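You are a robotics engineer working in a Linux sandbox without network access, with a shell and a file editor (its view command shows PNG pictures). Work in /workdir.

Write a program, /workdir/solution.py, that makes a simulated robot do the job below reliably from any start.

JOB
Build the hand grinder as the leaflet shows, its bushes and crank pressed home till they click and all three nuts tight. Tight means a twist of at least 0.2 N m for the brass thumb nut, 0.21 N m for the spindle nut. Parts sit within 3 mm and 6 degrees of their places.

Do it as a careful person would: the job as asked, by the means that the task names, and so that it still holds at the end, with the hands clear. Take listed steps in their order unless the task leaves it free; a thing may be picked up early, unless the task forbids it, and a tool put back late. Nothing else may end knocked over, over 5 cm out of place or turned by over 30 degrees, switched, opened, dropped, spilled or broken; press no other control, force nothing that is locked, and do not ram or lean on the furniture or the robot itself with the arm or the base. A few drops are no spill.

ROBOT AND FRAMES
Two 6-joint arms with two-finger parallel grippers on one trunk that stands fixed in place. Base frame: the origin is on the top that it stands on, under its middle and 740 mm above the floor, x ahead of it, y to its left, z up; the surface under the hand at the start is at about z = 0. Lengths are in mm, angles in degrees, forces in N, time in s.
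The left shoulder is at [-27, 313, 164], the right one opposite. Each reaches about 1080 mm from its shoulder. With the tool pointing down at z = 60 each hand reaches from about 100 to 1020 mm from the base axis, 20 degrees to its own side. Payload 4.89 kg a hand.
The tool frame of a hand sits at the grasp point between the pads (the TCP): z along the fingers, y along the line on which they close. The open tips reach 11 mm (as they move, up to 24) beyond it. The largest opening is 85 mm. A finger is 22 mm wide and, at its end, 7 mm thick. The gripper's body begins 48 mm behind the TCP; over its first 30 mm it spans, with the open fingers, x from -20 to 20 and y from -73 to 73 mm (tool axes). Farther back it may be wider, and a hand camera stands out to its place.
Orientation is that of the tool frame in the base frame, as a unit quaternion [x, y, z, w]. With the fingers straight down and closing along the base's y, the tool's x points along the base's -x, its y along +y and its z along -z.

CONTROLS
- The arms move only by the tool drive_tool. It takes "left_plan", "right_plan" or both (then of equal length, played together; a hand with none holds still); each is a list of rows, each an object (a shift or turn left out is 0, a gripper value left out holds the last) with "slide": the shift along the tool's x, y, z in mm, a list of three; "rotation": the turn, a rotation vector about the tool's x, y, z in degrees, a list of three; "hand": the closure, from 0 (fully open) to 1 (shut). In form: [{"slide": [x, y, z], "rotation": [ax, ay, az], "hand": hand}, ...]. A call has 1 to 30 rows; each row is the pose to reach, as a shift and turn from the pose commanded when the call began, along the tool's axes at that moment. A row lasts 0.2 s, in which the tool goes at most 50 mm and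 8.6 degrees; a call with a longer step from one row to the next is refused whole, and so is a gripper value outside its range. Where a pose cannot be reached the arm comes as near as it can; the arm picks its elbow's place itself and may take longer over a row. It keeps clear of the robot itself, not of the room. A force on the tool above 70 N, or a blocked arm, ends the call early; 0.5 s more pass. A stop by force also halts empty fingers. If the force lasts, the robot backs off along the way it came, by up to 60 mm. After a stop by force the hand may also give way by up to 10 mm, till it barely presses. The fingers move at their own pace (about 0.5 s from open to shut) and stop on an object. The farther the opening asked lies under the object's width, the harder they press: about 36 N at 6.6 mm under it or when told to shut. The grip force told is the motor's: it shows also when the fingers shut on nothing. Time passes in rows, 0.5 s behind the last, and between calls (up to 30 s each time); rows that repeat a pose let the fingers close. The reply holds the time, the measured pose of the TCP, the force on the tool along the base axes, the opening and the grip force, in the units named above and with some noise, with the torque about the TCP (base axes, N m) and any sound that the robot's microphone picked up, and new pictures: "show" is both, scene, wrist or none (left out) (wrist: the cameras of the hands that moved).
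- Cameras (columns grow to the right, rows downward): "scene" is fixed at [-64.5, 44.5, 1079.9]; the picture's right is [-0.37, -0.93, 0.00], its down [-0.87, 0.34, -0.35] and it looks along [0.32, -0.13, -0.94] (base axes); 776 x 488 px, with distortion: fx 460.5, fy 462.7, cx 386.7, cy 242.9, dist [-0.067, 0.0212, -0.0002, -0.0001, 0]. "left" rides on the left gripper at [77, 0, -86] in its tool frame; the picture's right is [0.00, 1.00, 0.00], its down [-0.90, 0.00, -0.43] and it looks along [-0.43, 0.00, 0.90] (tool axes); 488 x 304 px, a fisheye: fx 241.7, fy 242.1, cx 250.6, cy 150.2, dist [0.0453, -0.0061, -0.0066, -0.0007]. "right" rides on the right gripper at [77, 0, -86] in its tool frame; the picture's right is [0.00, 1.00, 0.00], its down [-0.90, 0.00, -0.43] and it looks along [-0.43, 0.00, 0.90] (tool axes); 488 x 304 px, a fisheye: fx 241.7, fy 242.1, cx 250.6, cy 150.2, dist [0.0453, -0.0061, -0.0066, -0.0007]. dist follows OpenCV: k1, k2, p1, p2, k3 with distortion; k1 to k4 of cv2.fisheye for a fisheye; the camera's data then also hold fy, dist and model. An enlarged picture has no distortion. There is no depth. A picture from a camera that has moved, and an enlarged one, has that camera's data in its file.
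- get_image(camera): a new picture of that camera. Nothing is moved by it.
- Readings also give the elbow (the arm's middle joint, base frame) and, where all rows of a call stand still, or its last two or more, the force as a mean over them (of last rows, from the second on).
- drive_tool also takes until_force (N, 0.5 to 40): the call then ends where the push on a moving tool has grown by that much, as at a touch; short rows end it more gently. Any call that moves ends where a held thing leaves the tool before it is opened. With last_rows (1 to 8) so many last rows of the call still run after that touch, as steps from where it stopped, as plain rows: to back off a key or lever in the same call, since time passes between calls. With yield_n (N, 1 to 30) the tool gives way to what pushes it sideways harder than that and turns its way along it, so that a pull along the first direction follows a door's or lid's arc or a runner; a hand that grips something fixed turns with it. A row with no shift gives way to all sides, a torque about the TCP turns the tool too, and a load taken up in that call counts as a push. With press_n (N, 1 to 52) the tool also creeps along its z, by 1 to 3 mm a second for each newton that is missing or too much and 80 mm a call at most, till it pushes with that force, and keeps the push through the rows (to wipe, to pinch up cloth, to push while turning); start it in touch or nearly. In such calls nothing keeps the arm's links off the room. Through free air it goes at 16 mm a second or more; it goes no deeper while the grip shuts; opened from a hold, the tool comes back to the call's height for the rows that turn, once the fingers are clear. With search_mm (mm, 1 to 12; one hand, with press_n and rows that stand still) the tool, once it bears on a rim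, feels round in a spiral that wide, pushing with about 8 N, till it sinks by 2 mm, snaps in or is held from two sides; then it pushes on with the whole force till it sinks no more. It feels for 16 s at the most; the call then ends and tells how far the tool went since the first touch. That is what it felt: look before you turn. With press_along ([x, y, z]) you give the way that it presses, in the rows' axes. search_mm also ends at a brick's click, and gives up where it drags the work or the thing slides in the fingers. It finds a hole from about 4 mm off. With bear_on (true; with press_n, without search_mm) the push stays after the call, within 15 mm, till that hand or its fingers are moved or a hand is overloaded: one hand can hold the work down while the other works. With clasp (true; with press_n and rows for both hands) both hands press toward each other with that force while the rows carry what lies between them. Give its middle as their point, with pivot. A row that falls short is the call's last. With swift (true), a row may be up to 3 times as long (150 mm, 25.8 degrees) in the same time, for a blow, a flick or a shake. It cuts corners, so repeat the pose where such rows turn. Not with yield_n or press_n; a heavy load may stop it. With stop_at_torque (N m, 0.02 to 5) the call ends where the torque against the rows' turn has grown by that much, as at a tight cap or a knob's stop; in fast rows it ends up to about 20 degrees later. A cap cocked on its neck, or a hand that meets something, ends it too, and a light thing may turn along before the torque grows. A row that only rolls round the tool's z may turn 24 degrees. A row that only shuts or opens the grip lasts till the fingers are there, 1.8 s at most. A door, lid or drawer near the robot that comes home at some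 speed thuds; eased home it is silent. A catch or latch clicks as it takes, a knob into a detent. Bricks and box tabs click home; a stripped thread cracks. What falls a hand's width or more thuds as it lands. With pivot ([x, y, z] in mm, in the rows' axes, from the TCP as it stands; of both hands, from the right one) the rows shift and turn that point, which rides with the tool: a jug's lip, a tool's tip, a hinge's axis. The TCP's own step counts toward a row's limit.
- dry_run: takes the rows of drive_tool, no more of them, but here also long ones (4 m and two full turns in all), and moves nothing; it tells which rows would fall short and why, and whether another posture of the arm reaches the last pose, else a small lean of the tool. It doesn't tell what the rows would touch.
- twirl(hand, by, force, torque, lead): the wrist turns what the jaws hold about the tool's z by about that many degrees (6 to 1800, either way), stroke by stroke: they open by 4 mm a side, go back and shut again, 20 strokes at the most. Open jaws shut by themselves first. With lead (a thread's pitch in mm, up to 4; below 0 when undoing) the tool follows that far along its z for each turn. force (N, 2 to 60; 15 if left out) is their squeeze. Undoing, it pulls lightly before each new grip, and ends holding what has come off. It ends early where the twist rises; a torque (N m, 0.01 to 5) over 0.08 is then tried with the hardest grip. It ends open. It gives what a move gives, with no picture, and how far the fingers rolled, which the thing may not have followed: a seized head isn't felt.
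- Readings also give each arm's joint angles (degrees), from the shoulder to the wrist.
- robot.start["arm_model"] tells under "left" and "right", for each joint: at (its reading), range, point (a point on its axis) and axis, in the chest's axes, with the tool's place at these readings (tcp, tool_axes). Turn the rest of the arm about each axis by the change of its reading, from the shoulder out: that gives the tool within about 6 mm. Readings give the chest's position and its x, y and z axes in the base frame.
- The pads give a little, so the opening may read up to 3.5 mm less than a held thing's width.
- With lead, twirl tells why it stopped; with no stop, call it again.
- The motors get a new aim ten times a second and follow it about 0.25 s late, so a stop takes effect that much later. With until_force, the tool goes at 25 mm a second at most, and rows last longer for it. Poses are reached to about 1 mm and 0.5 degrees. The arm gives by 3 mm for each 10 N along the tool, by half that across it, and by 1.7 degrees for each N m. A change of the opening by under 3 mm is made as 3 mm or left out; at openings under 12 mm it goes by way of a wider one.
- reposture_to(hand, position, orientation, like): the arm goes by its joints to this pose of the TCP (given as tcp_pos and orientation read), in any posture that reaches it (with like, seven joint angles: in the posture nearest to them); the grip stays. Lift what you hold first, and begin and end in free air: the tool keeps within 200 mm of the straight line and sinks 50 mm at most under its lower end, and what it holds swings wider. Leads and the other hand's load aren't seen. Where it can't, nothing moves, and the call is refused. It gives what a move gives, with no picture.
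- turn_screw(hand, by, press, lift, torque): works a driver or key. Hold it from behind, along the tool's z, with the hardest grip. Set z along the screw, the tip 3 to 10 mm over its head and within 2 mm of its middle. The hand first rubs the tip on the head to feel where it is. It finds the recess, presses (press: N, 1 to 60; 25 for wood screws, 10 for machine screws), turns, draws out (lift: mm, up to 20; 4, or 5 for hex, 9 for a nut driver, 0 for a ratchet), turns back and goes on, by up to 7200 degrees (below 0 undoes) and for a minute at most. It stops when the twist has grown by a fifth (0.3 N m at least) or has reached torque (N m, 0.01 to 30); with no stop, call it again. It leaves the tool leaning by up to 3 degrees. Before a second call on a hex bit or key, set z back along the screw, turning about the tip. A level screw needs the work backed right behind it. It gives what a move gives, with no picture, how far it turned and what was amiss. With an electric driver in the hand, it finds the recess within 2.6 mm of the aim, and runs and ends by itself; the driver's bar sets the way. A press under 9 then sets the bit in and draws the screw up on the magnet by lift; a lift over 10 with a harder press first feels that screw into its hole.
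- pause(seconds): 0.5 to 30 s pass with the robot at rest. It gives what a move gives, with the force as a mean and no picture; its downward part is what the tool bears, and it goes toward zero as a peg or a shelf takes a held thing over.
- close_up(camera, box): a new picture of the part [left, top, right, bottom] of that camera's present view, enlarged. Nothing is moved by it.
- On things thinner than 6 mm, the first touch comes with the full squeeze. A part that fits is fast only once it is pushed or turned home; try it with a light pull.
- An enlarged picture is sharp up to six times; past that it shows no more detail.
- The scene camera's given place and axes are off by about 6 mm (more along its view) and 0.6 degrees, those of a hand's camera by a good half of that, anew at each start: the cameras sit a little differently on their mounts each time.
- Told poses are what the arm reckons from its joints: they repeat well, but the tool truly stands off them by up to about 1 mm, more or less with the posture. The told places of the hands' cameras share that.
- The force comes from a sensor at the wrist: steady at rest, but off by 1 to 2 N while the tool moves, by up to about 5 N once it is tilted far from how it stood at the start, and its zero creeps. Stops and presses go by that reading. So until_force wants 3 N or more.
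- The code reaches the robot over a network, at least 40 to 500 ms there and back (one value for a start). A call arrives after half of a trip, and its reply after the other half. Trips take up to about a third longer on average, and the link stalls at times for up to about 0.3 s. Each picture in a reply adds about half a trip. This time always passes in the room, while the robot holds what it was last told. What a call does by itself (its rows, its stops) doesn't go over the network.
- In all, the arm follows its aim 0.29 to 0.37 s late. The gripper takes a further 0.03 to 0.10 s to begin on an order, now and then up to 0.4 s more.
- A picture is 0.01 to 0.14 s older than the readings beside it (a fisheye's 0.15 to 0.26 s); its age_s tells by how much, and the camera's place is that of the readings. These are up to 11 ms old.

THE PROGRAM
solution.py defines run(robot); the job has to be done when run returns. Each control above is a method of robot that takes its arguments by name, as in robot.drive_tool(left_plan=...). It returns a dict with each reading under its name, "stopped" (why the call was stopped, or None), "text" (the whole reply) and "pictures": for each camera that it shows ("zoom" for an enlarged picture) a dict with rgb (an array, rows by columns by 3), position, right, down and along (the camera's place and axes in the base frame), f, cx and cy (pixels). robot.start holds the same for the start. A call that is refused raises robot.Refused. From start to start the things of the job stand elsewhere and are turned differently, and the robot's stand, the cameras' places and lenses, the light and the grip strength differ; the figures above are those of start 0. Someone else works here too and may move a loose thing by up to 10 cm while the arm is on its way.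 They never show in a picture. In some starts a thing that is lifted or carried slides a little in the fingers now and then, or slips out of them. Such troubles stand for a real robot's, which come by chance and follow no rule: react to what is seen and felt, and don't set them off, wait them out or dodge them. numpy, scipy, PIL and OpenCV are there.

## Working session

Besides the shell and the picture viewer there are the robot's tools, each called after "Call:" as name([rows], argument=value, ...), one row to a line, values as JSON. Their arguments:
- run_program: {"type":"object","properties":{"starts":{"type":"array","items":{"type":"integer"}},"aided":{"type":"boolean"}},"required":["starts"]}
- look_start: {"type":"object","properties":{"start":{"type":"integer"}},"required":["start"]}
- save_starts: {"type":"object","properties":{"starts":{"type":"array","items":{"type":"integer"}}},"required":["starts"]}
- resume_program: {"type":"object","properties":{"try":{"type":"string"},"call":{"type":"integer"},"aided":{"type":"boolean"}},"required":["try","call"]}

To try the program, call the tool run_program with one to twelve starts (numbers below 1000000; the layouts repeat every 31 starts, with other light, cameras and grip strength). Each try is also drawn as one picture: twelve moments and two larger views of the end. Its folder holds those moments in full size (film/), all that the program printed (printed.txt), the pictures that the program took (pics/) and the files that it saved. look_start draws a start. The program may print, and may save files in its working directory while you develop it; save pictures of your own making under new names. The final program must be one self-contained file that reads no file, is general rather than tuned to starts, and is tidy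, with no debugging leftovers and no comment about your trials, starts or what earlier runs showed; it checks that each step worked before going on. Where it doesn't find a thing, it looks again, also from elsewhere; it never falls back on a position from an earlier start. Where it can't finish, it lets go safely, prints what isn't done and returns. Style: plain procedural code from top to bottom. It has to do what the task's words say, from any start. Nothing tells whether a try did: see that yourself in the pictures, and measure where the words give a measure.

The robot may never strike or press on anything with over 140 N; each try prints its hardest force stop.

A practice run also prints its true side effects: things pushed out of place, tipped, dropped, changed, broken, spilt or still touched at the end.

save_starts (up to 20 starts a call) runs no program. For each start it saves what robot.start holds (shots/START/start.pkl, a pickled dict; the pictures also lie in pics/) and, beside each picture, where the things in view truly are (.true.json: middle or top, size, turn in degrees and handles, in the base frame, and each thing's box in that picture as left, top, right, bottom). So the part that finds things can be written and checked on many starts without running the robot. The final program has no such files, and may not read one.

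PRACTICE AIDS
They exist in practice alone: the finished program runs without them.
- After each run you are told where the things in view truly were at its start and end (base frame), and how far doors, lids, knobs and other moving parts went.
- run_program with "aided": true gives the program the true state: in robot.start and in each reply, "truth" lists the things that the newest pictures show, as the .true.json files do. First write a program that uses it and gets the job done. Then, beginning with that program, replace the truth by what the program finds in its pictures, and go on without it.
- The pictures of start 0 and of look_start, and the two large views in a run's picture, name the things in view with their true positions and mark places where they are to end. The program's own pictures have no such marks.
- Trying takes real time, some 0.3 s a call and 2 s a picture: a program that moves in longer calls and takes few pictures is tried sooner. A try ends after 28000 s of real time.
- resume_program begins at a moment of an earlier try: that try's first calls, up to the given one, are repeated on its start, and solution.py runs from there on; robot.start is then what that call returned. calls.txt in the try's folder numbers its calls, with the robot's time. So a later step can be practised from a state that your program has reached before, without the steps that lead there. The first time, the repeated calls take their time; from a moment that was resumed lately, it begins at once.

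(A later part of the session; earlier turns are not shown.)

```bash
cd /workdir && cat src/56_watch.py src/54_room.py
```

```text
# ------------------------------------------------------------------ keeping track of the bench

SPREAD = 680.0  # the parts of the job lie no farther than this to either side of the bed


def forget(thing):
    THINGS[:] = [other for other in THINGS if other is not thing]


def known(*but):
    """The things whose looks are known, without these."""
    return [thing for thing in standing(*but) if thing["name"] in (*SHAPES, "leaflet")]


def is_calibrated(hand):
    return ARMS[hand]["slack"] < 2


def open_bench(points, spread=SPREAD):
    """Which points lie over the open bench, within this spread of the bed."""
    flat = np.reshape(points, (-1, 3)) * (1, 1, 0)
    free = (flat[:, 0] > -40) & (distance(MAST["shape"], flat + 10 * UP) > 15)
    for hand in SIDE:
        free &= np.linalg.norm(flat - foot(hand), axis=1) > 75
    for wall in named("wall"):
        free &= flat[:, 0] < wall["pose"][0, 3] - 12
    for bed in named("bed"):
        free &= np.abs(flat[:, 1] - bed["pose"][1, 3]) < spread
    for leaf in named("leaflet"):
        for z in range(0, 270, 30):
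            free &= distance(leaf["shape"], apply(inverse(leaf["pose"]), flat + z * UP)) > 8
    return free.reshape(np.shape(points)[:-1])


def bench_points(middle, radius, step):
    points = shift_grid(radius, (10,), step) + (*middle[:2], 0)
    return points[open_bench(points)]


def would_see(hand, tool, other, points, far):
    """Which points a hand's camera would see from a pose."""
    camera, balls = tool @ CAMERA_MOUNT, body(hand, tool, other)
    x, y, z = apply(inverse(camera), points).T
    seen = (np.abs(x) < 0.7 * z) & (y > -0.7 * z) & (y < 0.08 * z) & (x ** 2 + y ** 2 + z ** 2 < (1.35 * far) ** 2)
    rays, middles = points[seen] - camera[:3, 3], balls[:, :3] - camera[:3, 3]
    lengths = np.linalg.norm(rays, axis=1)
    ahead = middles @ rays.T / lengths
    aside = (middles ** 2).sum(1)[:, None] - ahead ** 2 + (ahead - np.clip(ahead, 0, lengths)) ** 2
    seen[seen] = (aside > (balls[:, 3:] + 15) ** 2).all(0)
    return seen


def shows(view, points, far=np.inf):
    """Which points a view shows from no more than about this far."""
    near = np.linalg.norm(points - view["pose"][:3, 3], axis=1) < 1.4 * far
    return near & (seen_at(view, view["label"], points[None])[0] > 0)


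def watch(robot, points, far, views=(), least=1, fixed=None, blockers=()):
    """More views, till each point is shown from two sides or no view adds so many points at least.

    With fixed, only that hand looks, and its arm doesn't swing. The views have to see past the blockers.
    """
    views, tries = list(views), np.full(len(points), 3)
    near, hands = cdist(points, points) < far / 3, [fixed] if fixed else list(SIDE)
    swing = posture(hands[0], ARMS[hands[0]]["aim"])[0]
    while True:
        shown = [(view["pose"][:3, 3], unblocked(points, shows(view, points, far), view["pose"][:3, 3], blockers))
                 for view in views]
        owed = sum((seen for _, seen in shown), np.zeros(len(points))) < 2
        wanted = owed & (tries > 0)
        counts = wanted * near[:, wanted].sum(1)
        if not (counts >= least).any():
            return views
        away = cdist(points, [ARMS[hand]["aim"][:3, 3] for hand in hands]).min(1)
        group = near[(counts * (counts >= least) / (away + far)).argmax()] & wanted
        spot, tries = points[group].mean(0), tries - group
        for hand in sorted(hands, key=lambda hand: size(spot - foot(hand)) + 300 * (not is_calibrated(hand))):
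            other = ARMS[OTHER[hand]]["aim"] if fixed else parking(OTHER[hand], [spot])[0]
            options = []
            for more, yaw, slant in product((1, 1.2), range(0, 360, 30), (-30, -15, 15, 30, 45)):
                tool = viewpoint(spot, far * more, yaw, slant, 14)
                if fixed:
                    tool = tool_of(hand, np.r_[swing, posture(hand, tool)[1:]])
                gained, camera = owed & would_see(hand, tool, other, points, far), (tool @ CAMERA_MOUNT)[:3, 3]
                for eye, seen in shown:
                    gained &= ~seen | (size(eye - camera) > 0.55 * far * more)
                if gained[group].mean() > 0.5 and unblocked(points, gained, camera, blockers).sum() >= least:
                    cost = effort(hand, tool) + 30 * more + max(90 - lowest(tool, 60), 0)
                    options.append((gained.sum() / cost, tool))
            options.sort(key=lambda option: -option[0])
            if options and not fixed:
                make_way(robot, hand, [spot])
            if go_to_one(robot, hand, [tool for _, tool in options]):
                middle = points.mean(0)
                radius = np.linalg.norm(points - middle, axis=1).max() + 30
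                views.append(read_colours(look(robot, hand, middle if radius < 0.6 * far else None, radius)))
                break
        else:
            tries[group] = 0


def take_stock(views, middle, radius, wanted=()):
    """Brings the list of things up to what the views show round a spot; gives the parts that are new.

    What is doubtful is first taken for one of the wanted parts.
    """
    def within(points):
        return np.linalg.norm((points - middle)[..., :2], axis=-1) < radius

    unexplained(views, [])
    for thing in standing():
        centre = bulk(thing)[0]
        if thing["name"] in SEATS and within(centre) and any(shows(view, centre[None]) for view in views):
            doubtful = wanted and (thing["sure"] < 0.6 or thing["name"] not in dict(TO_DO))
            if doubtful or compare(views, thing["name"], thing["pose"], 4)["sure"] < 0.3:
                forget(thing)
    unexplained(views, known(), 0.1)
    parts = find_parts(views, wanted, lambda at: within(at) and open_bench(at))
    explain(views, known())
    parts += find_parts(views, list(dict(TO_DO)), lambda at: within(at) and open_bench(at))
    for box in named("clutter"):
        wood, other = votes(views, (box["pose"][:3, 3] + 5 * UP)[None, None])
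        if wood > 1 + other or any(size((bulk(box)[0] - bulk(part)[0])[:2]) < 20 for part in parts):
            forget(box)
    explain(views, named("clutter"))
    THINGS.extend(parts + find_clutter(views, lambda at: within(at) & open_bench(at, 1200)))
    return parts


def restock(robot, middle, radius, wanted=()):
    """Looks at the bench round a spot again; gives the parts that are new."""
    far, bed = min(220 + radius / 2, 380), named("bed")[0]
    points = bench_points(middle, radius, far / 10)
    points[distance(bed["shape"], apply(inverse(bed["pose"]), points)) < 0, 2] += 14
    points = points[distance(bed["shape"], apply(inverse(bed["pose"]), points)) > 5]
    views = watch(robot, points, far, least=2, blockers=[(bed["shape"], bed["pose"])])
    return take_stock(views, middle, radius + 20, wanted) if views else []


def find_bed(views):
    """The bed as the views show it, or None."""
    unexplained(views, named("leaflet"))
    beds = [thing for thing in find_parts(views, ["bed", "bridge"], lambda at: 0 < at[0] < 650) if thing["name"] == "bed"]
    return max(beds, key=lambda bed: bed["sure"], default=None)


def wall_at(x):
    return new_thing("wall", frame((x, 0, 0)), [bar(100, 2000, 0, 1500, "paper", 58)])


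def near_a_foot(spot):
    return open_bench(spot) and min(size((spot - foot(hand))[:2]) for hand in SIDE) < 350


def look_at_feet(robot):
    """Finds what stands near the feet of the arms before these swing; gives the views."""
    THINGS.extend([new_thing("unknown", frame(), [bar(300, 2000, 0, 275, "paper", 630)]), wall_at(690)])
    views = [read_colours(look(robot, hand)) for hand in SIDE]
    for hand in SIDE:
        views = watch(robot, bench_points(foot(hand), 240, 40), 460, views, 3, fixed=hand)
    unexplained(views, [])
    for thing, hand in product(find_parts(views, ["bed", "bridge"], near_a_foot), SIDE):
        views = watch(robot, bench_points(bulk(thing)[0], 140, 40), 460, views, 3, fixed=hand)
    unexplained(views, [])
    THINGS.extend(find_parts(views, list(SHAPES), near_a_foot))
    return views


def survey(robot, views=()):
    """Looks the whole bench over, calibrates the cameras on the bed and finds anew all that stands there."""
    for thing in standing(*named("unknown"), *named("wall"), *named("leaflet")):
        thing["name"] = "glimpse"
    for radius in (600, 1100):
        views = watch(robot, bench_points((250, 0), radius, 50), 460, views, 8)
        bed = find_bed(views)
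        if bed and bed["sure"] > 0.6:
            break
    if not bed:
        raise Trouble("the bed isn't found")
    THINGS.append(bed)
    middle = bed["pose"][:3, 3]
    views = watch(robot, bench_points(middle, 900, 50), 460, views, 4)
    unexplained(views, [])
    beyond = [bar(half, 1000, 0, high, "paper", 1060 - half, middle[1] + side * (SPREAD + 1020))
              for half, high in ((300, 275), (450, 90)) for side in (-1, 1)]
    THINGS[:] = [bed, new_thing("unknown", frame(), beyond), wall_at(find_wall(views)),
                 *find_leaflet(views, middle[1]), *named("glimpse")]
    for hand in sorted(SIDE, key=lambda hand: size(middle - foot(hand))):
        if size(middle - foot(hand)) < 850 and not is_calibrated(hand):
            make_way(robot, hand, [middle])
            calibrate(robot, hand, bed)
    for view in views:
        view.update(pose=view["tool"] @ ARMS[view["hand"]]["mount"], slack=ARMS[view["hand"]]["slack"] + 0.5)
    THINGS[:] = standing(*named("glimpse")) + find_racks(views, middle[1])
    take_stock(views, middle, 1300)


def stands_out(view, part):
    """Whether little of a part's own colour lies round it, so that it isn't just a patch on a larger thing."""
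    pixel = size(bulk(part)[0] - view["pose"][:3, 3]) / view["f"]
    inner, outer = np.zeros((2, *view["label"].shape), np.uint8)
    for _, polygon in patches(view, part["shape"], part["pose"]):
        fill(inner, polygon, 1, int(2 / pixel) + 1)
        fill(outer, polygon, 1, int(10 / pixel) + 2)
    ring = view["left"][outer > inner]
    return (WORTH[MAIN_COLOUR.get(part["name"], "grey")][ring] > 0.6).sum() < 0.3 * len(ring)


def settle(views, part, guess, faces, leaning, turn):
    """Draws a guess, turned a little, onto the edges; gives how well edges and outline agree, and the pose."""
    name, level = part["name"], abs(guess["pose"][2, 2]) > 0.999 and not leaning
    if not (level and name in ROUND):
        guess = turned_to_fit(views, guess, np.eye(3) if leaning else [UP], (10, 5, 2))
    middle, low = apply(guess["pose"], part_skin(name).mean(0)), underside(name, guess["pose"])
    firm = [z for z in faces if not leaning and abs(low - z) < (2.5 if level else 6)]
    part["pose"] = frame(middle, turn * UP) @ frame(-middle) @ raised(guess["pose"], firm[0] - low if firm else 0)
    give = (4, 4, 0.1, 0.01, 0.01) if firm and level else (4, 4, 4, 4, 4) if leaning else (4, 4, 4, 1, 1)
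    if not level:
        shafts, wheels = ([p for p in part["shape"] if bool(p["teeth"]) == toothed] for toothed in (False, True))
        for reach in (4, 2):
            others = neighbours(part) + [(wheels, part["pose"])]
            part["pose"] = fit(views, shafts, part["pose"], np.array([*give, 4]), others=others, reach=reach)
    agreed = measure(views, part, 2 * level, (*give, 0.01 if level and name in ROUND else 4))
    return agreed, compare(views, name, part["pose"], 2)["sure"], part["pose"]


def resting_guesses(views, part, middle, heights, faces):
    """The best guesses at a part that rests in one of its own ways near this middle."""
    name, guesses = part["name"], {}
    for pose, _ in resting_poses(name):
        guess = compare(views, name, frame(middle * (1, 1, 0)) @ pose, 20, heights, 1.8)
        rest = tuple(np.round(pose[2, :3], 2))
        guesses[rest] = max(guesses.get(rest, guess), guess, key=merit)
    upright = grounded(name, guesses[0, 0, 1]["pose"])
    return [*sorted(guesses.values(), key=merit, reverse=True)[:2], compare(views, name, part["pose"], 6),
            *(compare(views, name, raised(upright, z), 14) for z in faces)]


def leaning_guesses(views, name, middle, heights):
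    """The best guesses at a part that leans on something near this middle, in whatever way."""
    spins = (0,) if name in ROUND else range(0, 360, 90)
    guesses = [compare(views, name, frame(middle * (1, 1, 0), yaw * UP) @ resting(name, tilt, spin), 45, heights[::2], 2.4)
               for tilt, spin, yaw in product(range(14, 180, 14), spins, range(0, 360, 24))]
    guesses = [turned_to_fit(views, guess, np.eye(3), (8, 4), (-3, 0, 3))
               for guess in sorted(guesses, key=merit, reverse=True)[:8]]
    return sorted(guesses, key=merit, reverse=True)[:4]


def confirm(views, part):
    """Finds how a part lies in close views, by outline and then by edges; tells whether they bear it out."""
    middle, fits = apply(part["pose"], part_skin(part["name"]).mean(0)), []
    heights, faces = levels(middle, part), sorted({RACK_TOP, *floors(middle, part)})
    unexplained(views, known(part), 0.1)
    for turn, guess, leaning in product((0, 6, -6), resting_guesses(views, part, middle, heights, faces), (False, True)):
        level = abs(guess["pose"][2, 2]) > 0.999
        if not (level and leaning or turn and (level or max(agreed for agreed, _, _ in fits) > 0.55)):
            fits.append(settle(views, part, guess, faces, leaning, turn))
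            if fits[-1][0] > 0.75 and fits[-1][1] > 0.6:
                break
    if max(agreed for agreed, _, _ in fits) < 0.55 and neighbours(part):
        leaning = [settle(views, part, guess, faces, True, 0) for guess in leaning_guesses(views, part["name"], middle, heights)]
        fits += [fitted for fitted in leaning if min(fitted[:2]) > 0.5]
    agreed, part["sure"], part["pose"] = max(fits, key=lambda fitted: fitted[0] + fitted[1] / 2)
    unexplained(views, named("bed") + named("leaflet"))
    return agreed > 0.66 or agreed > 0.45 and part["sure"] > 0.35 and any(stands_out(view, part) for view in views)


def inspect(robot, part):
    """Looks closely at what is taken for a part; gives the part that really is there, or None."""
    middle, radius = bulk(part)
    points = apply(part["pose"], part_skin(part["name"]))
    views = watch(robot, points[::len(points) // 16], 160 + radius, least=5, blockers=neighbours(part))
    if not views:
        part["name"] = "clutter"
        return None
    if confirm(views, part):
        return part
    forget(part)
    found = None
    for other in take_stock(views, middle, radius + 15):
        if confirm(views, other):
            found = other if other["name"] == part["name"] else found
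        else:
            other["name"] = "clutter"
    if not any(size((bulk(thing)[0] - middle)[:2]) < 25 for thing in THINGS):
        restock(robot, middle, 130)
    return found


def fetch(robot, name):
    """A loose part of this name, closely measured: one that is surely seen, and the nearest to the bed."""
    middle = named("bed")[0]["pose"][:3, 3]
    for last in (False, False, True):
        for _ in range(5):
            parts = sorted(named(name), key=lambda part: size(bulk(part)[0] - middle) + 3000 * max(0.7 - part["sure"], 0))
            part = parts and inspect(robot, parts[0])
            if part:
                return part
        if not last:
            restock(robot, middle, 900, [name])
    raise Trouble(f"no {name} is found")


# ------------------------------------------------------------------ the bench and what else stands on it

CELL = 4.0
BENCH = np.stack(np.meshgrid(np.arange(-120, 840, CELL), np.arange(-1400, 1400, CELL), [0], indexing="ij"), -1)[:, :, 0]
LEAF = [bar(143, 214, -30, 3, "paper")]
RACK = [bar(124, 35, 0, RACK_TOP, "wood"), bar(105, 5, RACK_TOP, 36, "wood")]


def seen_at(view, image, points):
    """What an image of a view holds at a grid of points; 0 outside it."""
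    local = apply(inverse(view["pose"]), points)
    pixels = np.float32(local[..., :2] / np.maximum(local[..., 2:], 0.1) * view["f"] + view["centre"])
    return cv2.remap(image, pixels[..., 0], pixels[..., 1], cv2.INTER_NEAREST)


def votes(views, points):
    """For each of a grid of points, how many views see wood there and how many something else."""
    labels = np.array([seen_at(view, view["left"], points) for view in views])
    other = (labels > LABELS.index("brown")).sum(0)
    return (labels > 0).sum(0) - other, other


def best_rectangle(evidence, half, yaws):
    """The place on the bench where a rectangle stands out most from its surroundings, and by how much."""
    steps = np.arange(-65, 66) * CELL
    grid, best = np.stack(np.meshgrid(steps, steps, [0], indexing="ij"), -1)[:, :, 0], (-np.inf, None)
    for yaw in yaws:
        outside = flat_distance(bar(*half, 0, 0, "wood"), apply(frame(turn=(0, 0, -yaw)), grid)[..., :2])
        inside, rim = (outside < 0) & (outside > -40), (outside > 2) & (outside < 20)
        scores = cv2.filter2D(np.float32(evidence), -1, inside / inside.sum() - rim / rim.sum(),
                              borderType=cv2.BORDER_CONSTANT)
        if scores.max() > best[0]:
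            best = scores.max(), frame(BENCH.reshape(-1, 3)[scores.argmax()], (0, 0, yaw))
    return best


def find_wall(views):
    """How far ahead the bench ends at the wall: the sharpest change of colour that runs all along it."""
    strip = BENCH[BENCH[:, 0, 0] > 640]
    change, count = 0, 50
    for view in views:
        light = np.log(seen_at(view, view["smooth"], strip) + 20)
        seen = seen_at(view, view["label"], strip) > 0
        seen = seen[2:] & seen[:-2]
        change += (np.minimum(np.linalg.norm(light[2:] - light[:-2], axis=2), 0.4) * seen).sum(1)
        count += seen.sum(1)
    peaks, sizes = find_peaks(change / count, prominence=0.01)
    return strip[1 + peaks[sizes["prominences"].argmax()], 0, 0] if len(peaks) else 690.0


def find_leaflet(views, middle):
    """The two leaves of the leaflet, or else a block over all the bench where it may stand."""
    wood, other = votes(views, BENCH)
    behind = (np.abs(BENCH[..., 1] - middle) < 550) & (BENCH[..., 0] > 400)
    covered = np.where(other > 2 * wood, 1, -np.sign(wood)) * behind
    score, pose = best_rectangle(covered, (97, 210), np.arange(-30, 30.1, 1.5))
    if score < 0.6:
        return [new_thing("unknown", frame((680, middle, 0)), [bar(100, 400, 0, 275, "paper")])]
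    return [new_thing("leaflet", pose @ frame((48 * side, 0, 132), (0, 70 * side, 0)), LEAF) for side in (-1, 1)]


def find_racks(views, middle):
    """The two wooden blocks, which are redder than the bench."""
    top = BENCH + (0, 0, RACK_TOP)
    labels = np.array([seen_at(view, view["label"], top) for view in views])
    plain = (labels > 0) & (labels <= LABELS.index("brown"))
    redness = sum(seen_at(view, view["redness"], top) * seen for view, seen in zip(views, plain))
    redness = np.clip(redness / ((labels > 0).sum(0) + 0.5), -0.01, 0.12)
    redness *= (np.abs(BENCH[..., 1] - middle) < 720) * (np.abs(BENCH[..., 0] - 350) < 310)
    racks = []
    for _ in range(2):
        yaw = heading(best_rectangle(redness, (120, 33), range(0, 180, 6))[1][:2, 0])
        score, pose = best_rectangle(redness, (120, 33), yaw + np.arange(-4, 4.1))
        racks += [new_thing("rack", pose, RACK)] * bool(score > 0.02)
        redness[flat_distance(RACK[0], apply(inverse(pose), BENCH)[..., :2]) < 15] = 0
    return racks


def find_clutter(views, within):
    """Boxes round whatever the views show on the bench that isn't accounted for."""
    grid = BENCH[::2, ::2]
    heights, filled = np.zeros(grid.shape[:2]), within(grid)
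    for z in range(4, 280, 12):
        wood, other = votes(views, grid + (0, 0, z))
        filled = filled & (other > 3 * wood) & (other > (z > 100))
        filled = cv2.morphologyEx(np.uint8(filled), cv2.MORPH_OPEN, np.ones((2, 2) if z > 4 else (3, 3))) > 0
        heights[filled] = z + 10
    count, labels = cv2.connectedComponents(np.uint8(heights > 0))
    boxes = []
    for patch in (labels == k for k in range(1, count)):
        middle, sides, yaw = cv2.minAreaRect(np.float32(grid[patch][:, :2] - CELL))
        box = bar(*np.divide(sides, 2) + 2 * CELL, 0, np.percentile(heights[patch], 85), "paper", corner=min(sides) / 4)
        boxes.append(new_thing("clutter", frame((*middle, 0), (0, 0, yaw)), [box]))
    return boxes
```

```bash
cd /workdir && cat dev/drv.py dev/drop.py dev/sand.py dev/odd.py; ls runs | tail -20; ls runs/046_start64 | head -30
```

```text
"""Development driver: runs the program with logging."""
import sys; sys.path.insert(0,'/workdir/dev')
import lib, time, pickle, traceback, numpy as np, cv2
from aid import NAMES, true_pose
G=lib.__dict__
LOG=open('log.txt','w'); DEPTH=[0]; R=[None]; T0=time.time()
FAILS=[]
def log(*a):
    note=f" !{len(FAILS)} travels failed, first {FAILS[0]}" if FAILS else ''; FAILS.clear()
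    print(f"[{R[0].n} {R[0].t:.0f}s]"+' '*DEPTH[0],*a,note,file=LOG,flush=True)
def P(pose): return f"({pose[0,3]:.1f},{pose[1,3]:.1f},{pose[2,3]:.1f} t{lib.tilt_of(pose):.1f} y{lib.heading(pose[:2,0]):.0f})"
def short(x):
    if isinstance(x,dict):
        if 'grip' in x: return f"plan[{x['hand']} c{x['cost']:.0f} w{x['width']} b{x['back']} pitch{180-lib.tilt_of(x['grip']):.0f} tool{P(x['pose']@x['grip'])}]"
        if 'rgb' in x: return 'view'
        if 'name' in x: return f"{x['name']}{P(x['pose'])}"+(f"s{x['sure']:.2f}" if 'sure' in x else '')
    if isinstance(x,np.ndarray): return P(x) if x.shape==(4,4) else str(np.round(x).astype(int).tolist()) if x.size<7 else f"{len(x)}pts"
    if isinstance(x,(list,tuple)):
        if len(x) and isinstance(x[0],dict) and 'rgb' in x[0]: return f"{len(x)}views"
        if len(x)>3 and not isinstance(x[0],dict): return f"[{len(x)}]"
        return '['+' '.join(short(e) for e in x)+']'
    if isinstance(x,(float,np.floating)): return f"{x:.2f}"
    if isinstance(x,Robot) or callable(x): return ''
    return str(x)
def truth_note(thing):
    ts=[t for t in R[0].truth.values() if NAMES.get(t['name'])==thing['name']]
    if not ts: return ''
    pts=lib.apply(thing['pose'],lib.part_skin(thing['name'])); c=(pts.min(0)+pts.max(0))/2
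    t=min(ts,key=lambda t:np.linalg.norm(c-t['centre']))
    return f"true{t['centre']} tilt{t['tilt']} yaw{t['yaw']} z{t['foot_top_z']}"
class Robot:
    def __init__(s,r): s.r=r; s.Refused=r.Refused; s.start=r.start; s.n=0; s.t=0; s.truth={}; s.pics=0; s.take(r.start)
    def take(s,r):
        for t in r.get('truth') or (): s.truth[(t['name'],tuple(t['centre']))]=t
    def fresh(s,hand):
        if s.start.get('truth'): s.truth={}; s.get_image(camera=hand)
    def __getattr__(s,k):
        f=getattr(s.r,k)
        def g(**kw):
            try: r=f(**kw)
            except s.Refused as e: log('REFUSED',k,str(e)[:200]); raise
            s.n+=1; s.t=r.get('t') or s.t; s.take(r); s.pics+=k=='close_up'
            opts={a:b for a,b in kw.items() if not a.endswith('_plan') and a!='press_along'}
            extra=[l[:170] for l in r['text'].split('\n') if l and not l.startswith(('left','right','chest','t:','truth','stops so far'))]
            if k=='dry_run' and 'fall short' in r['text']: log('DRY',r['text'][28:150].replace('\n',' '))
            if k=='twirl' and s.start.get('truth'):
                s.fresh(kw['hand']); log('truth',[(t['name'],t['centre'],t['yaw']) for t in s.truth.values() if any(w in t['name'] for w in('crank','spindle','bed','stone'))])
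            extra=[e for e in extra if not e.startswith('hardest')]; rows=kw.get('left_plan') or kw.get('right_plan') or [{}]
            if k=='drive_tool' and rows[-1]=={'rotation':[0,0,lib.STROKE]}: opts['stroke']=1
            if k in('drive_tool','twirl') and (extra or 'press_n' in opts or 'stroke' in opts):
                h=kw.get('hand') or ('left' if 'left_plan' in kw else 'right')
                log(f"{k} {h} {opts} p={r.get(h+'_tcp_pos')} F={r.get(h+'_wrist_force')} T={r.get(h+'_ft_torque')} gap={r.get(h+'_finger_gap')} {extra}")
            return r
        return g
def slim(v): return {k:x for k,x in v.items() if k not in('smooth','label','left','redness')}
def dump(name,**kw):
    pickle.dump({'arms':{h:{k:v for k,v in a.items() if k!='lens'} for h,a in lib.ARMS.items()},'things':lib.THINGS,'todo':lib.TO_DO,'n':R[0].n,'truth':list(R[0].truth.values()),**kw},open(f'{name}.pkl','wb'))
def safely(f,*a):
    try: return f(*a)
    except Exception as e: return 'HOOKFAIL '+repr(e)
def wrap(name,before=False,after=None,quiet=None,pre=None):
    f=G[name]
    def g(*a,**k):
        head=name+'('+' '.join(filter(None,[short(x) for x in a]))+')'
        if before: log(head)
        if pre: safely(pre,*a)
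        t=time.process_time(); DEPTH[0]+=1
        try: r=f(*a,**k)
        except BaseException as e: DEPTH[0]-=1; log(name,'RAISED',type(e).__name__,e) if before else 0; raise
        DEPTH[0]-=1
        if not (quiet and quiet(r)): log(name if before else head,'->',short(r),safely(after,r,*a) if after else '',f"cpu{time.process_time()-t:.0f}" if time.process_time()-t>3 else '')
        return r
    G[name]=g
def after_measure(r,views,thing,*a):
    if r<0.5: dump(f'm{R[0].n}',views=[slim(v) for v in views],thing=thing)
    return P(thing['pose'])
def after_inspect(r,robot,part):
    return ''
def after_height(r,robot,hand,part,seat):
    robot.fresh(hand); return truth_note(part)
def after_refit(r,robot,hand,side=()):
    a=lib.ARMS[hand]; robot.fresh(hand); dump(f'r{R[0].n}',views=[slim(v) for v in (*side,LAST[0])],hand=hand,old=OLD[0])
    return f"moved {np.round(a['load'][1][:3,3]-OLD[0][:3,3],1)} turned {np.round(lib.turn_of(a['load'][1]@lib.inverse(OLD[0])),1)} gap {a['gap']} {P(a['load'][0]['pose'])} {truth_note(a['load'][0])}"
LAST=[None]
OLD=[None]
def pre_refit(robot,hand,*_): OLD[0]=lib.ARMS[hand]['load'][1]
def pre_recover(robot,hand,*_):
    a=lib.ARMS[hand]; log('DROP',short(a['load'][0]),'low',round(lib.lowest(a['tool'],0,a['load'])),'from bed',round(lib.size((a['tool']-lib.named('bed')[0]['pose'])[:2,3]))); print('DROP',short(a['load'][0]))
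def after_recover(r,robot,hand,*_):
    robot.fresh(hand); return [(t['name'],t['centre'],t['tilt']) for t in robot.truth.values() if t['tilt']>3]
def pre_stock(views,middle,radius,*_): dump(f's{R[0].n}',views=[slim(v) for v in views],middle=middle,radius=radius)
def after_survey(r,robot,*_):
    return ' '.join(short(t) for t in lib.THINGS if t['name'] not in lib.SEATS)
def after_wrench(robot,h):
    robot.fresh(h); return [(t['name'],t['centre'],t['yaw']) for t in robot.truth.values() if any(w in t['name'] for w in('spindle','bed','stone'))]
def install():
    wrap('look_at_feet',True,after=lambda r,robot:' '.join(short(t) for t in lib.THINGS[2:])); wrap('clear_shoulders',quiet=lambda r:not r); wrap('shift_bed',quiet=lambda r:not r,after=lambda r,robot:short(lib.named('bed')[0]))
    wrap('survey',True,after_survey); wrap('mount',True,pre=lambda *a:dump(f'c{R[0].n}')); wrap('watch',quiet=lambda r:len(r)==2); wrap('take_stock',pre=pre_stock); wrap('find_bed')
    wrap('calibrate',after=lambda r,robot,hand,t:f"{np.round((lib.inverse(lib.CAMERA_MOUNT)@lib.ARMS[hand]['mount'])[:3,3],1)} {np.round(lib.turn_of(lib.inverse(lib.CAMERA_MOUNT)@lib.ARMS[hand]['mount']),2)} {P(t['pose'])}")
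    wrap('confirm',after=lambda r,v,p:short(p)+' '+truth_note(p),pre=lambda v,p:dump(f'i{R[0].n}',views=[slim(x) for x in v],thing=p)); wrap('inspect',True); wrap('measure',after=after_measure); wrap('plan_move'); wrap('plan_relay'); wrap('plan_drag'); wrap('move_neighbour',True); wrap('take',after=lambda r,robot,p,plan:f"gap {lib.ARMS[plan['hand']]['gap']}")
    wrap('refit_load',after=after_refit,pre=pre_refit); wrap('seek_bed',True); wrap('look_from_side'); wrap('bring',quiet=lambda r:r is not None); wrap('sink'); wrap('set_down',True); wrap('insert',True); wrap('height_over',after=after_height); wrap('sits',quiet=lambda r:r)
    wrap('press_home',True); wrap('tighten',True); wrap('hold_stone',after=lambda r,robot,h,*_:P(lib.ARMS[lib.OTHER[h]]['tool'])); wrap('wrench',after=lambda r,robot,h,*_:after_wrench(robot,h)); wrap('twirl_down'); wrap('recover',True,after=after_recover,pre=pre_recover); wrap('restock',True)
    tr=G['travel']
    def travel(robot,hand,goal):
        r=tr(robot,hand,goal)
        if not r: FAILS.append(hand[0]+P(goal))
        return r
    G['travel']=travel
    lk=G['look']
    def look(*a):
        LAST[0]=lk(*a); return LAST[0]
    G['look']=look
def run(robot,main=None):
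    cv2.setNumThreads(1)
    R[0]=Robot(robot); install()
    try: (main or lib.run)(R[0])
    except Exception: log(traceback.format_exc()); print(traceback.format_exc()[-900:])
    dump('end'); print(f"todo {len(lib.TO_DO)} robot {R[0].t:.0f}s real {time.time()-T0:.0f}s cpu {time.process_time():.0f}s pics {R[0].pics}")
"""Practice only: lets go of the load on the last stretch of the way to its seat."""
import sys; sys.path.insert(0,'/workdir/dev')
import drv, lib, numpy as np
def run(robot, every=4, far=110):
    G=lib.__dict__; seed=int(abs(robot.start['left_tcp_pos'][0])*10+abs(robot.start['right_tcp_pos'][1])*10+robot.start['pictures']['left']['rgb'][::7,::7].sum())
    rng=np.random.default_rng(seed); first=rng.integers(every); todo={k for k in range(17) if k%every==first}; inside=[False]
    ins,tr=G['insert'],G['travel']
    def insert(*a):
        inside[0]=True
        try: return ins(*a)
        finally: inside[0]=False
    def travel(robot,hand,goal):
        arm=lib.ARMS[hand]; step=17-len(lib.TO_DO)
        if inside[0] and arm['load'] and step in todo:
            poses=lib.route(hand,arm['aim'],goal,arm['gap'],arm['load'])
            if poses and lib.reachable(robot,hand,poses):
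                todo.discard(step); d=rng.uniform(5,far)
                cut=next(k for k,p in enumerate(poses) if lib.size((p-goal)[:2,3])<=d)
                if cut>20: lib.follow(robot,hand,poses[:cut-10]); poses=poses[cut-10:]; cut=10
                rows=lib.rows_to(hand,poses[:cut+1]); rows+=[dict(rows[-1])]
                for r in rows[max(cut-1,0):]: r['hand']=float(np.clip(1-(arm['gap']+9)/85.4,0,1))
                lib.drive(robot,hand,rows); drv.log('FORCED',round(d)); print('forced',end=' ')
                raise lib.Slipped
        return tr(robot,hand,goal)
    G['insert'],G['travel']=insert,travel
    drv.run(robot)
import sys; sys.path.insert(0,'/workdir/dev')
import drv, lib, pickle
from lib import *
from drv import log, P
def setup(robot,path):
    d=pickle.load(open(path,'rb')); ARMS.clear(); ARMS.update(d['arms']); THINGS[:]=d['things']; TO_DO[:]=d['todo']
    st=pickle.load(open('/workdir/shots/12/start.pkl','rb'))
    for h in SIDE: ARMS[h].update(lens=st['pictures'][h],load=None)
    if robot:
        take_readings(robot.pause(seconds=0.5))
        for a in ARMS.values(): a['aim']=a['tool']
def tell(robot,*names):
    robot.truth={}
    for c in('scene','left','right'): robot.get_image(camera=c)
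    print([(t['name'],t['centre'],t['yaw'],t['tilt']) for t in robot.truth.values() if any(w in t['name'] for w in names)])
def state(h):
    a=ARMS[h]; return f"{h} {P(a['tool'])} gap {a['gap']} F{a['force']} T{a['torque']}"
SWEEP=[rod(33,6,46,'grey'),rod(60,46,60,'grey'),rod(78,60,145,'grey'),rod(104,112,170,'grey'),rod(45,170,285,'grey')]
def plan(cands,nut_tools,things):
    out=[]
    for h in SIDE:
        o=OTHER[h]
        ns=sorted(nut_tools,key=lambda t:abs(posture(o,t)[5]))[0]
        far=tool_of(o,np.array([SIDE[o]*80,420,610,0,0,0]))
        for tag,tool,gap in cands:
            room=min(room_at(hand_points(backed(tool,b),gap),0,things) for b in(0,15,30,60))
            if room<0.5: continue
            own=arm_room(h,tool,far)
            if own<0: continue
            a,b=links(h,posture(h,tool)),links(o,posture(o,ns))
            ll=(cdist(a[:,:3],b[:,:3])-a[:,3:]-b[:,3]).min()
            out.append((round(min(room,6)*3+min(own,30)+min(ll,60),1),h,tag,round(room,1),round(own),round(ll),tool,ns,gap))
    return sorted(out,key=lambda x:-x[0])
def options(mode):
    bed=named('bed')[0]; nut=bed['pose']@frame((46,0,122.5))
    nut_tools=[nut@frame(turn=(0,0,y))@grip_pose(8,30.6,0) for y in ANY]
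    things=standing(*named('spindle nut'))+[new_thing('sweep',raised(nut,-7),SWEEP)]
    if mode=='stone': c=[((y,p,f),bed['pose']@frame((46,0,91),(0,0,y))@grip_pose(f,56,p,7.5),62) for y in ANY for p in(62,76,90,-62,-76,-90) for f in(2,6)]
    if mode=='trap': c=[((y,p,f),bed['pose']@frame((-92,0,81),(0,0,y))@grip_pose(f,26.6,p),34) for y in(0,180) for p in(0,6,-6) for f in(5,7)]
    if mode=='handle': c=[((y,p,f),bed['pose']@frame((-86,0,98),(0,0,y))@grip_pose(f,18,p),28) for y in ANY for p in(0,25,-25,50,-50) for f in(34,)]
    return plan(c,nut_tools,things)
def experiment(robot,mode):
    setup(robot,'/workdir/runs/034_start12/c629.pkl')
    tell(robot,'bed','crank','spindle','stone','gear','rest')
    for t in named('spindle nut'): forget(t)
    _,h,tag,room,own,ll,tool,ns,gap=options(mode)[0]; o=OTHER[h]; print(h,tag,room,own,ll)
    spot=[ns[:3,3]]
    THINGS.append(new_thing('spindle nut',named('bed')[0]['pose']@frame((46,0,122.5))))
    make_way(robot,h,spot); make_way(robot,o,spot)
    set_gap(robot,o,39); print(travel(robot,o,backed(ns,24)), go_straight(robot,o,ns,5,until_force=8))
    set_gap(robot,h,gap)
    ar=lib.arm_room; far=tool_of(o,np.array([SIDE[o]*80,420,610,0,0,0]))
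    if not travel(robot,h,backed(tool,90)):
        lib.arm_room=lambda hand,t,other=None: ar(hand,t,far)
        print('coarse check skipped',travel(robot,h,backed(tool,90)))
    print(robot.dry_run(**{h+'_plan':rows_to(h,line(ARMS[h]['aim'],tool,10))})['text'][:200])
    print(go_straight(robot,h,tool,5,until_force=8),state(h),apart(ARMS[h]['tool'],tool))
    set_gap(robot,h,0,4); print(state(h))
    for k in range(4):
        r=take_readings(robot.twirl(hand=o,by=1800,force=15,torque=0.3,lead=1.25))
        print([l for l in r['text'].split('\n') if l.startswith(('stop','fingers','heard'))],state(o),state(h))
        tell(robot,'bed','crank','spindle','stone')
        if 'stopped' in r['text']: break
    for c in('scene',h,o): robot.get_image(camera=c)
def probe(robot,o,sign,steps):
    set_gap(robot,o,0,4); out=[]
    for k in range(steps):
        take_readings(robot.drive_tool(**{o+'_plan':[{'rotation':[0,0,sign*1.0]}]*4})); a=ARMS[o]
        out.append((round(heading(a['tool'][:2,0]),1),float(a['torque'][2])))
        if sign>0 and abs(a['torque'][2])>0.34: break
    print(out); a['aim']=a['tool']; set_gap(robot,o,45,4)
def verify(robot):
    experiment(robot,'stone'); o='left'; ARMS[o]['aim']=ARMS[o]['tool']
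    probe(robot,o,1,10); tell(robot,'spindle','stone')
    probe(robot,o,-1,25); tell(robot,'spindle','stone')
def harder(robot):
    import io,contextlib
    with contextlib.redirect_stdout(io.StringIO()): experiment(robot,'stone')
    o='left'; tell(robot,'spindle','stone')
    for tq in (0.3,0.4,0.5,0.65,0.8):
        r=take_readings(robot.twirl(hand=o,by=1800,force=15,torque=tq,lead=1.25))
        print(tq,[l for l in r['text'].split('\n') if l.startswith(('stop','fingers','heard','strokes'))],state('right'))
        tell(robot,'spindle','stone','bed')
        if 'rose' not in r['text']: break
def feel(robot):
    setup(robot,'/workdir/runs/034_start12/'+FIRST)
    part=inspect(robot,named('bridge')[0]); h='left'
    best=None
    for flip in (0,180):
        pose=part['pose']@frame(turn=(0,0,flip)); grip=frame((-69,0,0))@grip_pose(1.2,32,0)
        c=stance_cost(h,pose@grip,44,standing(part),parking('right',[pose[:3,3]])[0])
        if best is None or c<best[0]: best=(c,pose,grip)
    print(take(robot,part,{'hand':h,'pose':best[1],'grip':best[2],'width':32,'back':32,'seats':[best[1]]}))
    go_straight(robot,h,raised(ARMS[h]['aim'],60),8)
    def probe(tip,yaw,tag):
        pose=frame((*tip[:2],0),(0,0,yaw))@frame((-107,0,0))
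        pts=apply(pose,[(x,y,9.8) for x in np.arange(-20,107.1,3) for y in(-16,-8,0,8,16)])
        B=links('right',posture('right',ARMS['right']['tool']))[4:]
        d=cdist(pts[:,:2],B[:,:2]); zs=np.where(d<B[:,3],B[:,2]-np.sqrt(np.maximum(B[:,3]**2-d**2,0)),999); pred=min(zs.min(),tip[2]+40)
        z=tip[2]; tool=raised(pose,z-9.8)@inverse(ARMS[h]['load'][1])
        far=frame(turn=(0,0,yaw))[:3,0]*-40
        ar=lib.arm_room; lib.arm_room=lambda hand,t,other=None: ar(hand,t,tool_of('right',np.array([-115,420,610,0,0,0])))
        ok=tag!=(205,0) or travel(robot,h,frame(far)@tool); lib.arm_room=ar
        if not ok: print(tag,'no way'); return
        go_straight(robot,h,frame(far)@tool,15,until_force=8)
        if go_straight(robot,h,tool,8,until_force=4): print(tag,'touch on the way in',ARMS[h]['load'][0]['pose'][:3,3]-pose[:3,3])
        else:
            take_readings(robot.pause(seconds=0.5)); t0=ARMS[h]['torque']; f0=ARMS[h]['force']
            for k in range(40):
                r=drive(robot,h,rows_to(h,[raised(tool,1.5*k)]*2))
                if size(ARMS[h]['torque']-t0)>0.12 or r['stopped'] or z+1.5*k>pred+6: break
            print(tag,'top at',round(apply(ARMS[h]['load'][0]['pose'],(107,0,9.8))[2],1),'model',round(zs.min(),1),np.round(ARMS[h]['torque']-t0,2),r['stopped'],flush=True)
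            go_straight(robot,h,tool,8)
        go_straight(robot,h,frame(far)@tool,15)
    print(travel(robot,'right',tool_of('right',np.array([-45,400,610,0,0,0]))),joints(posture('right',ARMS['right']['aim'])))
    ahead,aside=arm_axes('right',-45); yaw=heading(-aside)
    for a,b in ((205,0),(195,0),(185,0),(175,0),(160,0),(140,0),(110,0),(130,45),(130,-45),(130,65),(130,-65)):
        probe(foot('right')+a*aside+b*ahead+(0,0,68),yaw,(a,b))
FIRST=sorted((f.split('/')[-1] for f in glob.glob('/workdir/runs/034_start12/c*.pkl')),key=lambda f:int(f[1:-4]))[0]
"""Only the steps with something unusual."""
import sys,subprocess,re
for l in subprocess.run(['python','/workdir/dev/lg.py',*sys.argv[1:]],capture_output=True,text=True).stdout.split('\n'):
    l=re.sub(r'\[#\d+ (survey|look_at_feet[^\]]*)\] ','',l); l=re.sub(r'(W-?[\d.]+ ){4,}(?=W)','W.. ',l); l=re.sub(r'(?<= )(\.\d\d ){3,}','... ',l); l=re.sub(r'\[#\d+ (hold_stone|wrench\(\w+)-> True *\] ','',l)
    if l.startswith('==') or re.search(r'CF|NOPLAN|FAIL|LEANT|STOP|\[#|dry|!\d|SIDE|hinf|CRACK|relay|rf([3-9]|\d\d)|/([4-9]|\d\d) |Trace',l): print(l[:430])
044_start43
044_start45
044_start46
044_start47
044_start48
044_start50
045_start17
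045_start7
046_start62
046_start63
046_start64
046_start65
046_start66
046_start67
046_start68
046_start70
046_start71
046_start73
046_start75
046_start80
c174.pkl
c206.pkl
c238.pkl
c295.pkl
c322.pkl
c349.pkl
c375.pkl
c452.pkl
c478.pkl
c522.pkl
c564.pkl
c626.pkl
c652.pkl
c679.pkl
c758.pkl
c821.pkl
c86.pkl
calls.txt
end.pkl
film
film.png
i123.pkl
i149.pkl
i181.pkl
i212.pkl
i245.pkl
i275.pkl
i302.pkl
i329.pkl
i355.pkl
```

```bash
cd /workdir && grep -n "leant" -r runs/*/printed.txt | cut -c1-330 | head -30
```

```text
runs/023_start0/printed.txt:7:  #22 drive_tool {} t=16.1 p=[563.9, 43.0, 339.0] F=[0.8, 1.6, -0.6] T=[-0.11, 0.07, 0.08] gap=85.2 g=0.0 ['the left forearm leant on something, up to 404 N', 'hardest press of base, trunk or arm so far: 359 N', 'stops so far: 1', 'stopped in row 5 (left hand): the arm was blocked (forearm on someth
runs/023_start0/printed.txt:37:  #78 drive_tool {} t=59.5 p=[550.2, -773.2, 338.9] F=[-1.0, 0.2, -0.9] T=[0.0, -0.11, 0.06] gap=85.2 g=0.2 ['the right wrist leant on something, up to 74 N', 'hardest press of base, trunk or arm so far: 359 N', 'stops so far: 2, the hardest at 70 N', 'stopped in row 4 (right hand): the force on th
runs/023_start0/printed.txt:38:  #80 drive_tool {} t=61.6 p=[538.6, -771.8, 337.8] F=[-0.9, 0.3, -1.4] T=[-0.02, -0.05, 0.05] gap=85.2 g=0.1 ['the right wrist leant on something, up to 47 N', 'hardest press of base, trunk or arm so far: 359 N', 'stops so far: 3, the hardest at 70 N', 'stopped in row 2 (right hand): the arm was b
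runs/023_start1/printed.txt:19:  #72 drive_tool {} t=58.7 p=[578.0, -770.1, 339.7] F=[-1.0, -1.9, -2.3] T=[0.26, 0.05, -0.1] gap=85.1 g=0.1 ['the right wrist leant on something, up to 44 N', 'hardest press of base, trunk or arm so far: 34 N', 'stops so far: 1', 'stopped in row 6 (right hand): the arm was blocked (hand on somethi
runs/023_start1/printed.txt:20:  #74 drive_tool {} t=60.1 p=[582.8, -763.2, 338.5] F=[-3.6, -2.3, -3.1] T=[0.28, -0.2, -0.1] gap=85.1 g=0.2 ['the right wrist leant on something, up to 41 N', 'hardest press of base, trunk or arm so far: 34 N', 'stops so far: 2', 'stopped in row 3 (right hand): the arm was blocked; the commanded p
runs/023_start1/printed.txt:21:  #76 drive_tool {} t=64.7 p=[566.6, -884.9, 338.0] F=[-1.0, -1.5, -0.7] T=[0.24, -0.13, -0.04] gap=85.1 g=0.1 ['the right wrist leant on something, up to 16 N', 'hardest press of base, trunk or arm so far: 34 N', 'stops so far: 2']
runs/023_start2/printed.txt:13:  #46 drive_tool {} t=29.8 p=[587.2, -746.7, 338.1] F=[1.2, -0.9, 1.7] T=[0.17, 0.06, -0.02] gap=85.1 g=0.0 ['the right wrist leant on something, up to 135 N', 'hardest press of base, trunk or arm so far: 50 N', 'stops so far: 1', 'stopped in row 6 (right hand): the arm was blocked (hand on somethi
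runs/023_start2/printed.txt:14:  #48 drive_tool {} t=32.1 p=[592.9, -722.1, 338.3] F=[0.5, -1.1, 1.2] T=[0.21, -0.01, -0.04] gap=85.1 g=0.0 ['the right wrist leant on something, up to 36 N', 'hardest press of base, trunk or arm so far: 50 N', 'stops so far: 2', 'stopped in row 4 (right hand): the arm was blocked (hand on somethi
runs/023_start3/printed.txt:7:  #22 drive_tool {} t=12.2 p=[566.6, 125.8, 340.2] F=[0.6, 1.1, -0.5] T=[-0.15, 0.07, 0.04] gap=85.2 g=0.0 ['the left wrist leant on something, up to 48 N', 'stops so far: 1', 'stopped in row 5 (left hand): the arm was blocked; the commanded pose is now the measured one']
runs/023_start3/printed.txt:8:  #24 drive_tool {} t=14.2 p=[583.0, 143.7, 340.1] F=[0.0, 1.2, 0.0] T=[-0.17, -0.01, 0.05] gap=85.2 g=0.1 ['the left wrist leant on something, up to 38 N', 'hardest press of base, trunk or arm so far: 38 N', 'stops so far: 2', 'stopped in row 3 (left hand): the arm was blocked (hand on something ou
runs/023_start3/printed.txt:9:  #26 drive_tool {} t=15.5 p=[587.9, 128.2, 338.9] F=[0.3, 1.4, -0.6] T=[-0.2, 0.06, 0.06] gap=85.2 g=0.1 ['the left wrist leant on something, up to 47 N', 'hardest press of base, trunk or arm so far: 38 N', 'stops so far: 3', 'stopped in row 4 (left hand): the arm was blocked (hand on something out
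runs/023_start3/printed.txt:10:  #28 drive_tool {} t=16.9 p=[602.4, 154.4, 338.3] F=[-0.7, 1.4, -0.8] T=[-0.21, -0.07, 0.07] gap=85.2 g=0.1 ['the left wrist leant on something, up to 34 N', 'hardest press of base, trunk or arm so far: 38 N', 'stops so far: 4', 'stopped in row 4 (left hand): the arm was blocked; the commanded pos
runs/023_start3/printed.txt:11:  #30 drive_tool {} t=19.2 p=[589.7, 139.4, 334.6] F=[0.5, 1.1, -0.5] T=[-0.14, 0.09, 0.06] gap=85.2 g=0.1 ['the left wrist leant on something, up to 38 N', 'hardest press of base, trunk or arm so far: 38 N', 'stops so far: 5', 'stopped in row 5 (left hand): the arm was blocked (hand on something o
runs/023_start5/printed.txt:10:  #34 drive_tool {} t=35.5 p=[606.4, -229.1, 339.6] F=[0.4, -0.3, 0.8] T=[0.03, 0.0, -0.01] gap=85.2 g=0.0 ['the right wrist leant on something, up to 65 N', 'hardest press of base, trunk or arm so far: 51 N', 'stops so far: 1', 'stopped in row 7 (right hand): the arm was blocked (hand on something
runs/023_start5/printed.txt:11:  #36 drive_tool {} t=38.3 p=[600.5, -224.2, 341.7] F=[0.6, 0.1, 0.8] T=[-0.05, 0.04, 0.03] gap=85.2 g=0.1 ['the right wrist leant on something, up to 81 N', 'hardest press of base, trunk or arm so far: 70 N', 'stops so far: 2', 'stopped in row 3 (right hand): the arm was blocked (hand on something
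runs/023_start5/printed.txt:30:  #74 drive_tool {} t=81.4 p=[587.4, 745.8, 339.2] F=[-0.3, -1.9, 0.2] T=[0.24, -0.1, -0.1] gap=85.2 g=0.0 ['the left wrist leant on something, up to 75 N', 'hardest press of base, trunk or arm so far: 75 N', 'stops so far: 3', 'stopped in row 6 (left hand): the arm was blocked (hand on something o
runs/023_start5/printed.txt:31:  #76 drive_tool {} t=84.1 p=[605.8, 718.5, 338.8] F=[2.1, -0.3, 2.3] T=[0.02, -0.03, 0.0] gap=85.2 g=0.2 ['the left wrist leant on something, up to 82 N', 'hardest press of base, trunk or arm so far: 82 N', 'stops so far: 4', 'stopped in row 4 (left hand): the arm was blocked; the commanded pose i
runs/023_start5/printed.txt:32:  #78 drive_tool {} t=88.8 p=[564.5, 886.0, 338.5] F=[2.3, 0.3, 0.1] T=[-0.01, 0.28, -0.14] gap=85.2 g=0.1 ['the left wrist leant on something, up to 27 N', 'hardest press of base, trunk or arm so far: 82 N', 'stops so far: 4']
runs/023_start6/printed.txt:7:  #22 drive_tool {} t=16.9 p=[619.7, 230.1, 340.4] F=[0.6, 0.0, 0.5] T=[0.03, 0.07, -0.04] gap=85.2 g=0.1 ['the left wrist leant on something, up to 89 N', 'hardest press of base, trunk or arm so far: 78 N', 'stops so far: 1, the hardest at 70 N', 'stopped in row 7 (left hand): the force on the tool
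runs/023_start6/printed.txt:8:  #24 drive_tool {} t=18.2 p=[619.5, 230.1, 340.5] F=[0.8, 0.2, 0.3] T=[-0.02, 0.11, -0.03] gap=85.2 g=0.0 ['the left wrist leant on something, up to 71 N', 'hardest press of base, trunk or arm so far: 78 N', 'stops so far: 2, the hardest at 70 N', 'stopped in row 2 (left hand): the arm was blocked 
runs/023_start6/printed.txt:9:  #26 drive_tool {} t=20.4 p=[609.1, 269.1, 337.8] F=[0.8, -0.2, 0.2] T=[0.05, 0.09, -0.07] gap=85.2 g=0.0 ['the left wrist leant on something, up to 11 N', 'hardest press of base, trunk or arm so far: 78 N', 'stops so far: 2, the hardest at 70 N']
runs/023_start6/printed.txt:15:  #38 drive_tool {} t=30.7 p=[604.2, -228.8, 342.1] F=[-0.7, 0.9, 0.2] T=[-0.11, -0.08, 0.02] gap=85.2 g=0.2 ['the right wrist leant on something, up to 258 N', 'hardest press of base, trunk or arm so far: 238 N', 'stops so far: 3, the hardest at 70 N', 'stopped in row 7 (right hand): the arm was b
runs/023_start6/printed.txt:16:  #40 drive_tool {} t=33.0 p=[600.0, -223.7, 342.9] F=[-0.5, 1.3, -0.3] T=[-0.14, -0.04, 0.05] gap=85.2 g=0.0 ['the right wrist leant on something, up to 49 N', 'hardest press of base, trunk or arm so far: 238 N', 'stops so far: 4, the hardest at 70 N', 'stopped in row 3 (right hand): the arm was b
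runs/023_start6/printed.txt:36:  #79 drive_tool {} t=67.2 p=[608.7, 670.6, 339.0] F=[0.1, 0.3, -0.2] T=[-0.01, -0.03, 0.02] gap=85.2 g=0.1 ['the left wrist leant on something, up to 47 N', 'hardest press of base, trunk or arm so far: 238 N', 'stops so far: 5, the hardest at 70 N', 'stopped in row 6 (left hand): the arm was block
runs/023_start6/printed.txt:37:  #81 drive_tool {} t=69.6 p=[603.8, 674.1, 339.9] F=[-0.1, 0.1, -0.1] T=[0.01, -0.03, -0.02] gap=85.2 g=0.1 ['the left wrist leant on something, up to 53 N', 'hardest press of base, trunk or arm so far: 238 N', 'stops so far: 6, the hardest at 70 N', 'stopped in row 3 (left hand): the arm was bloc
runs/023_start7/printed.txt:10:  #34 drive_tool {} t=18.7 p=[536.2, -112.0, 340.5] F=[0.7, -0.6, 0.6] T=[0.08, 0.07, 0.0] gap=85.3 g=0.1 ['the right wrist leant on something, up to 169 N', 'hardest press of base, trunk or arm so far: 39 N', 'stops so far: 1', 'stopped in row 4 (right hand): the arm was blocked (hand on something
runs/023_start7/printed.txt:11:  #36 drive_tool {} t=19.8 p=[547.1, -117.8, 341.3] F=[0.6, -0.9, 0.2] T=[0.11, 0.08, -0.01] gap=85.3 g=0.1 ['the right wrist leant on something, up to 33 N', 'hardest press of base, trunk or arm so far: 39 N', 'stops so far: 2', 'stopped in row 3 (right hand): the arm was blocked (hand on somethin
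runs/023_start7/printed.txt:12:  #38 drive_tool {} t=20.7 p=[546.6, -117.8, 342.5] F=[0.2, -0.9, 0.1] T=[0.1, 0.03, -0.01] gap=85.3 g=0.1 ['the right wrist leant on something, up to 49 N', 'hardest press of base, trunk or arm so far: 39 N', 'stops so far: 3', 'stopped in row 2 (right hand): the arm was blocked; the commanded pos
runs/023_start7/printed.txt:13:  #40 drive_tool {} t=21.8 p=[545.9, -117.5, 342.8] F=[0.3, -0.9, 0.8] T=[0.12, 0.01, 0.0] gap=85.3 g=0.1 ['the right wrist leant on something, up to 92 N', 'hardest press of base, trunk or arm so far: 75 N', 'stops so far: 4', 'stopped in row 2 (right hand): the arm was blocked (hand on something 
runs/023_start7/printed.txt:14:  #42 drive_tool {} t=24.8 p=[563.6, -14.2, 337.8] F=[0.4, -0.7, -0.3] T=[0.04, 0.0, -0.02] gap=85.3 g=0.1 ['the right wrist leant on something, up to 10 N', 'hardest press of base, trunk or arm so far: 75 N', 'stops so far: 4']
```

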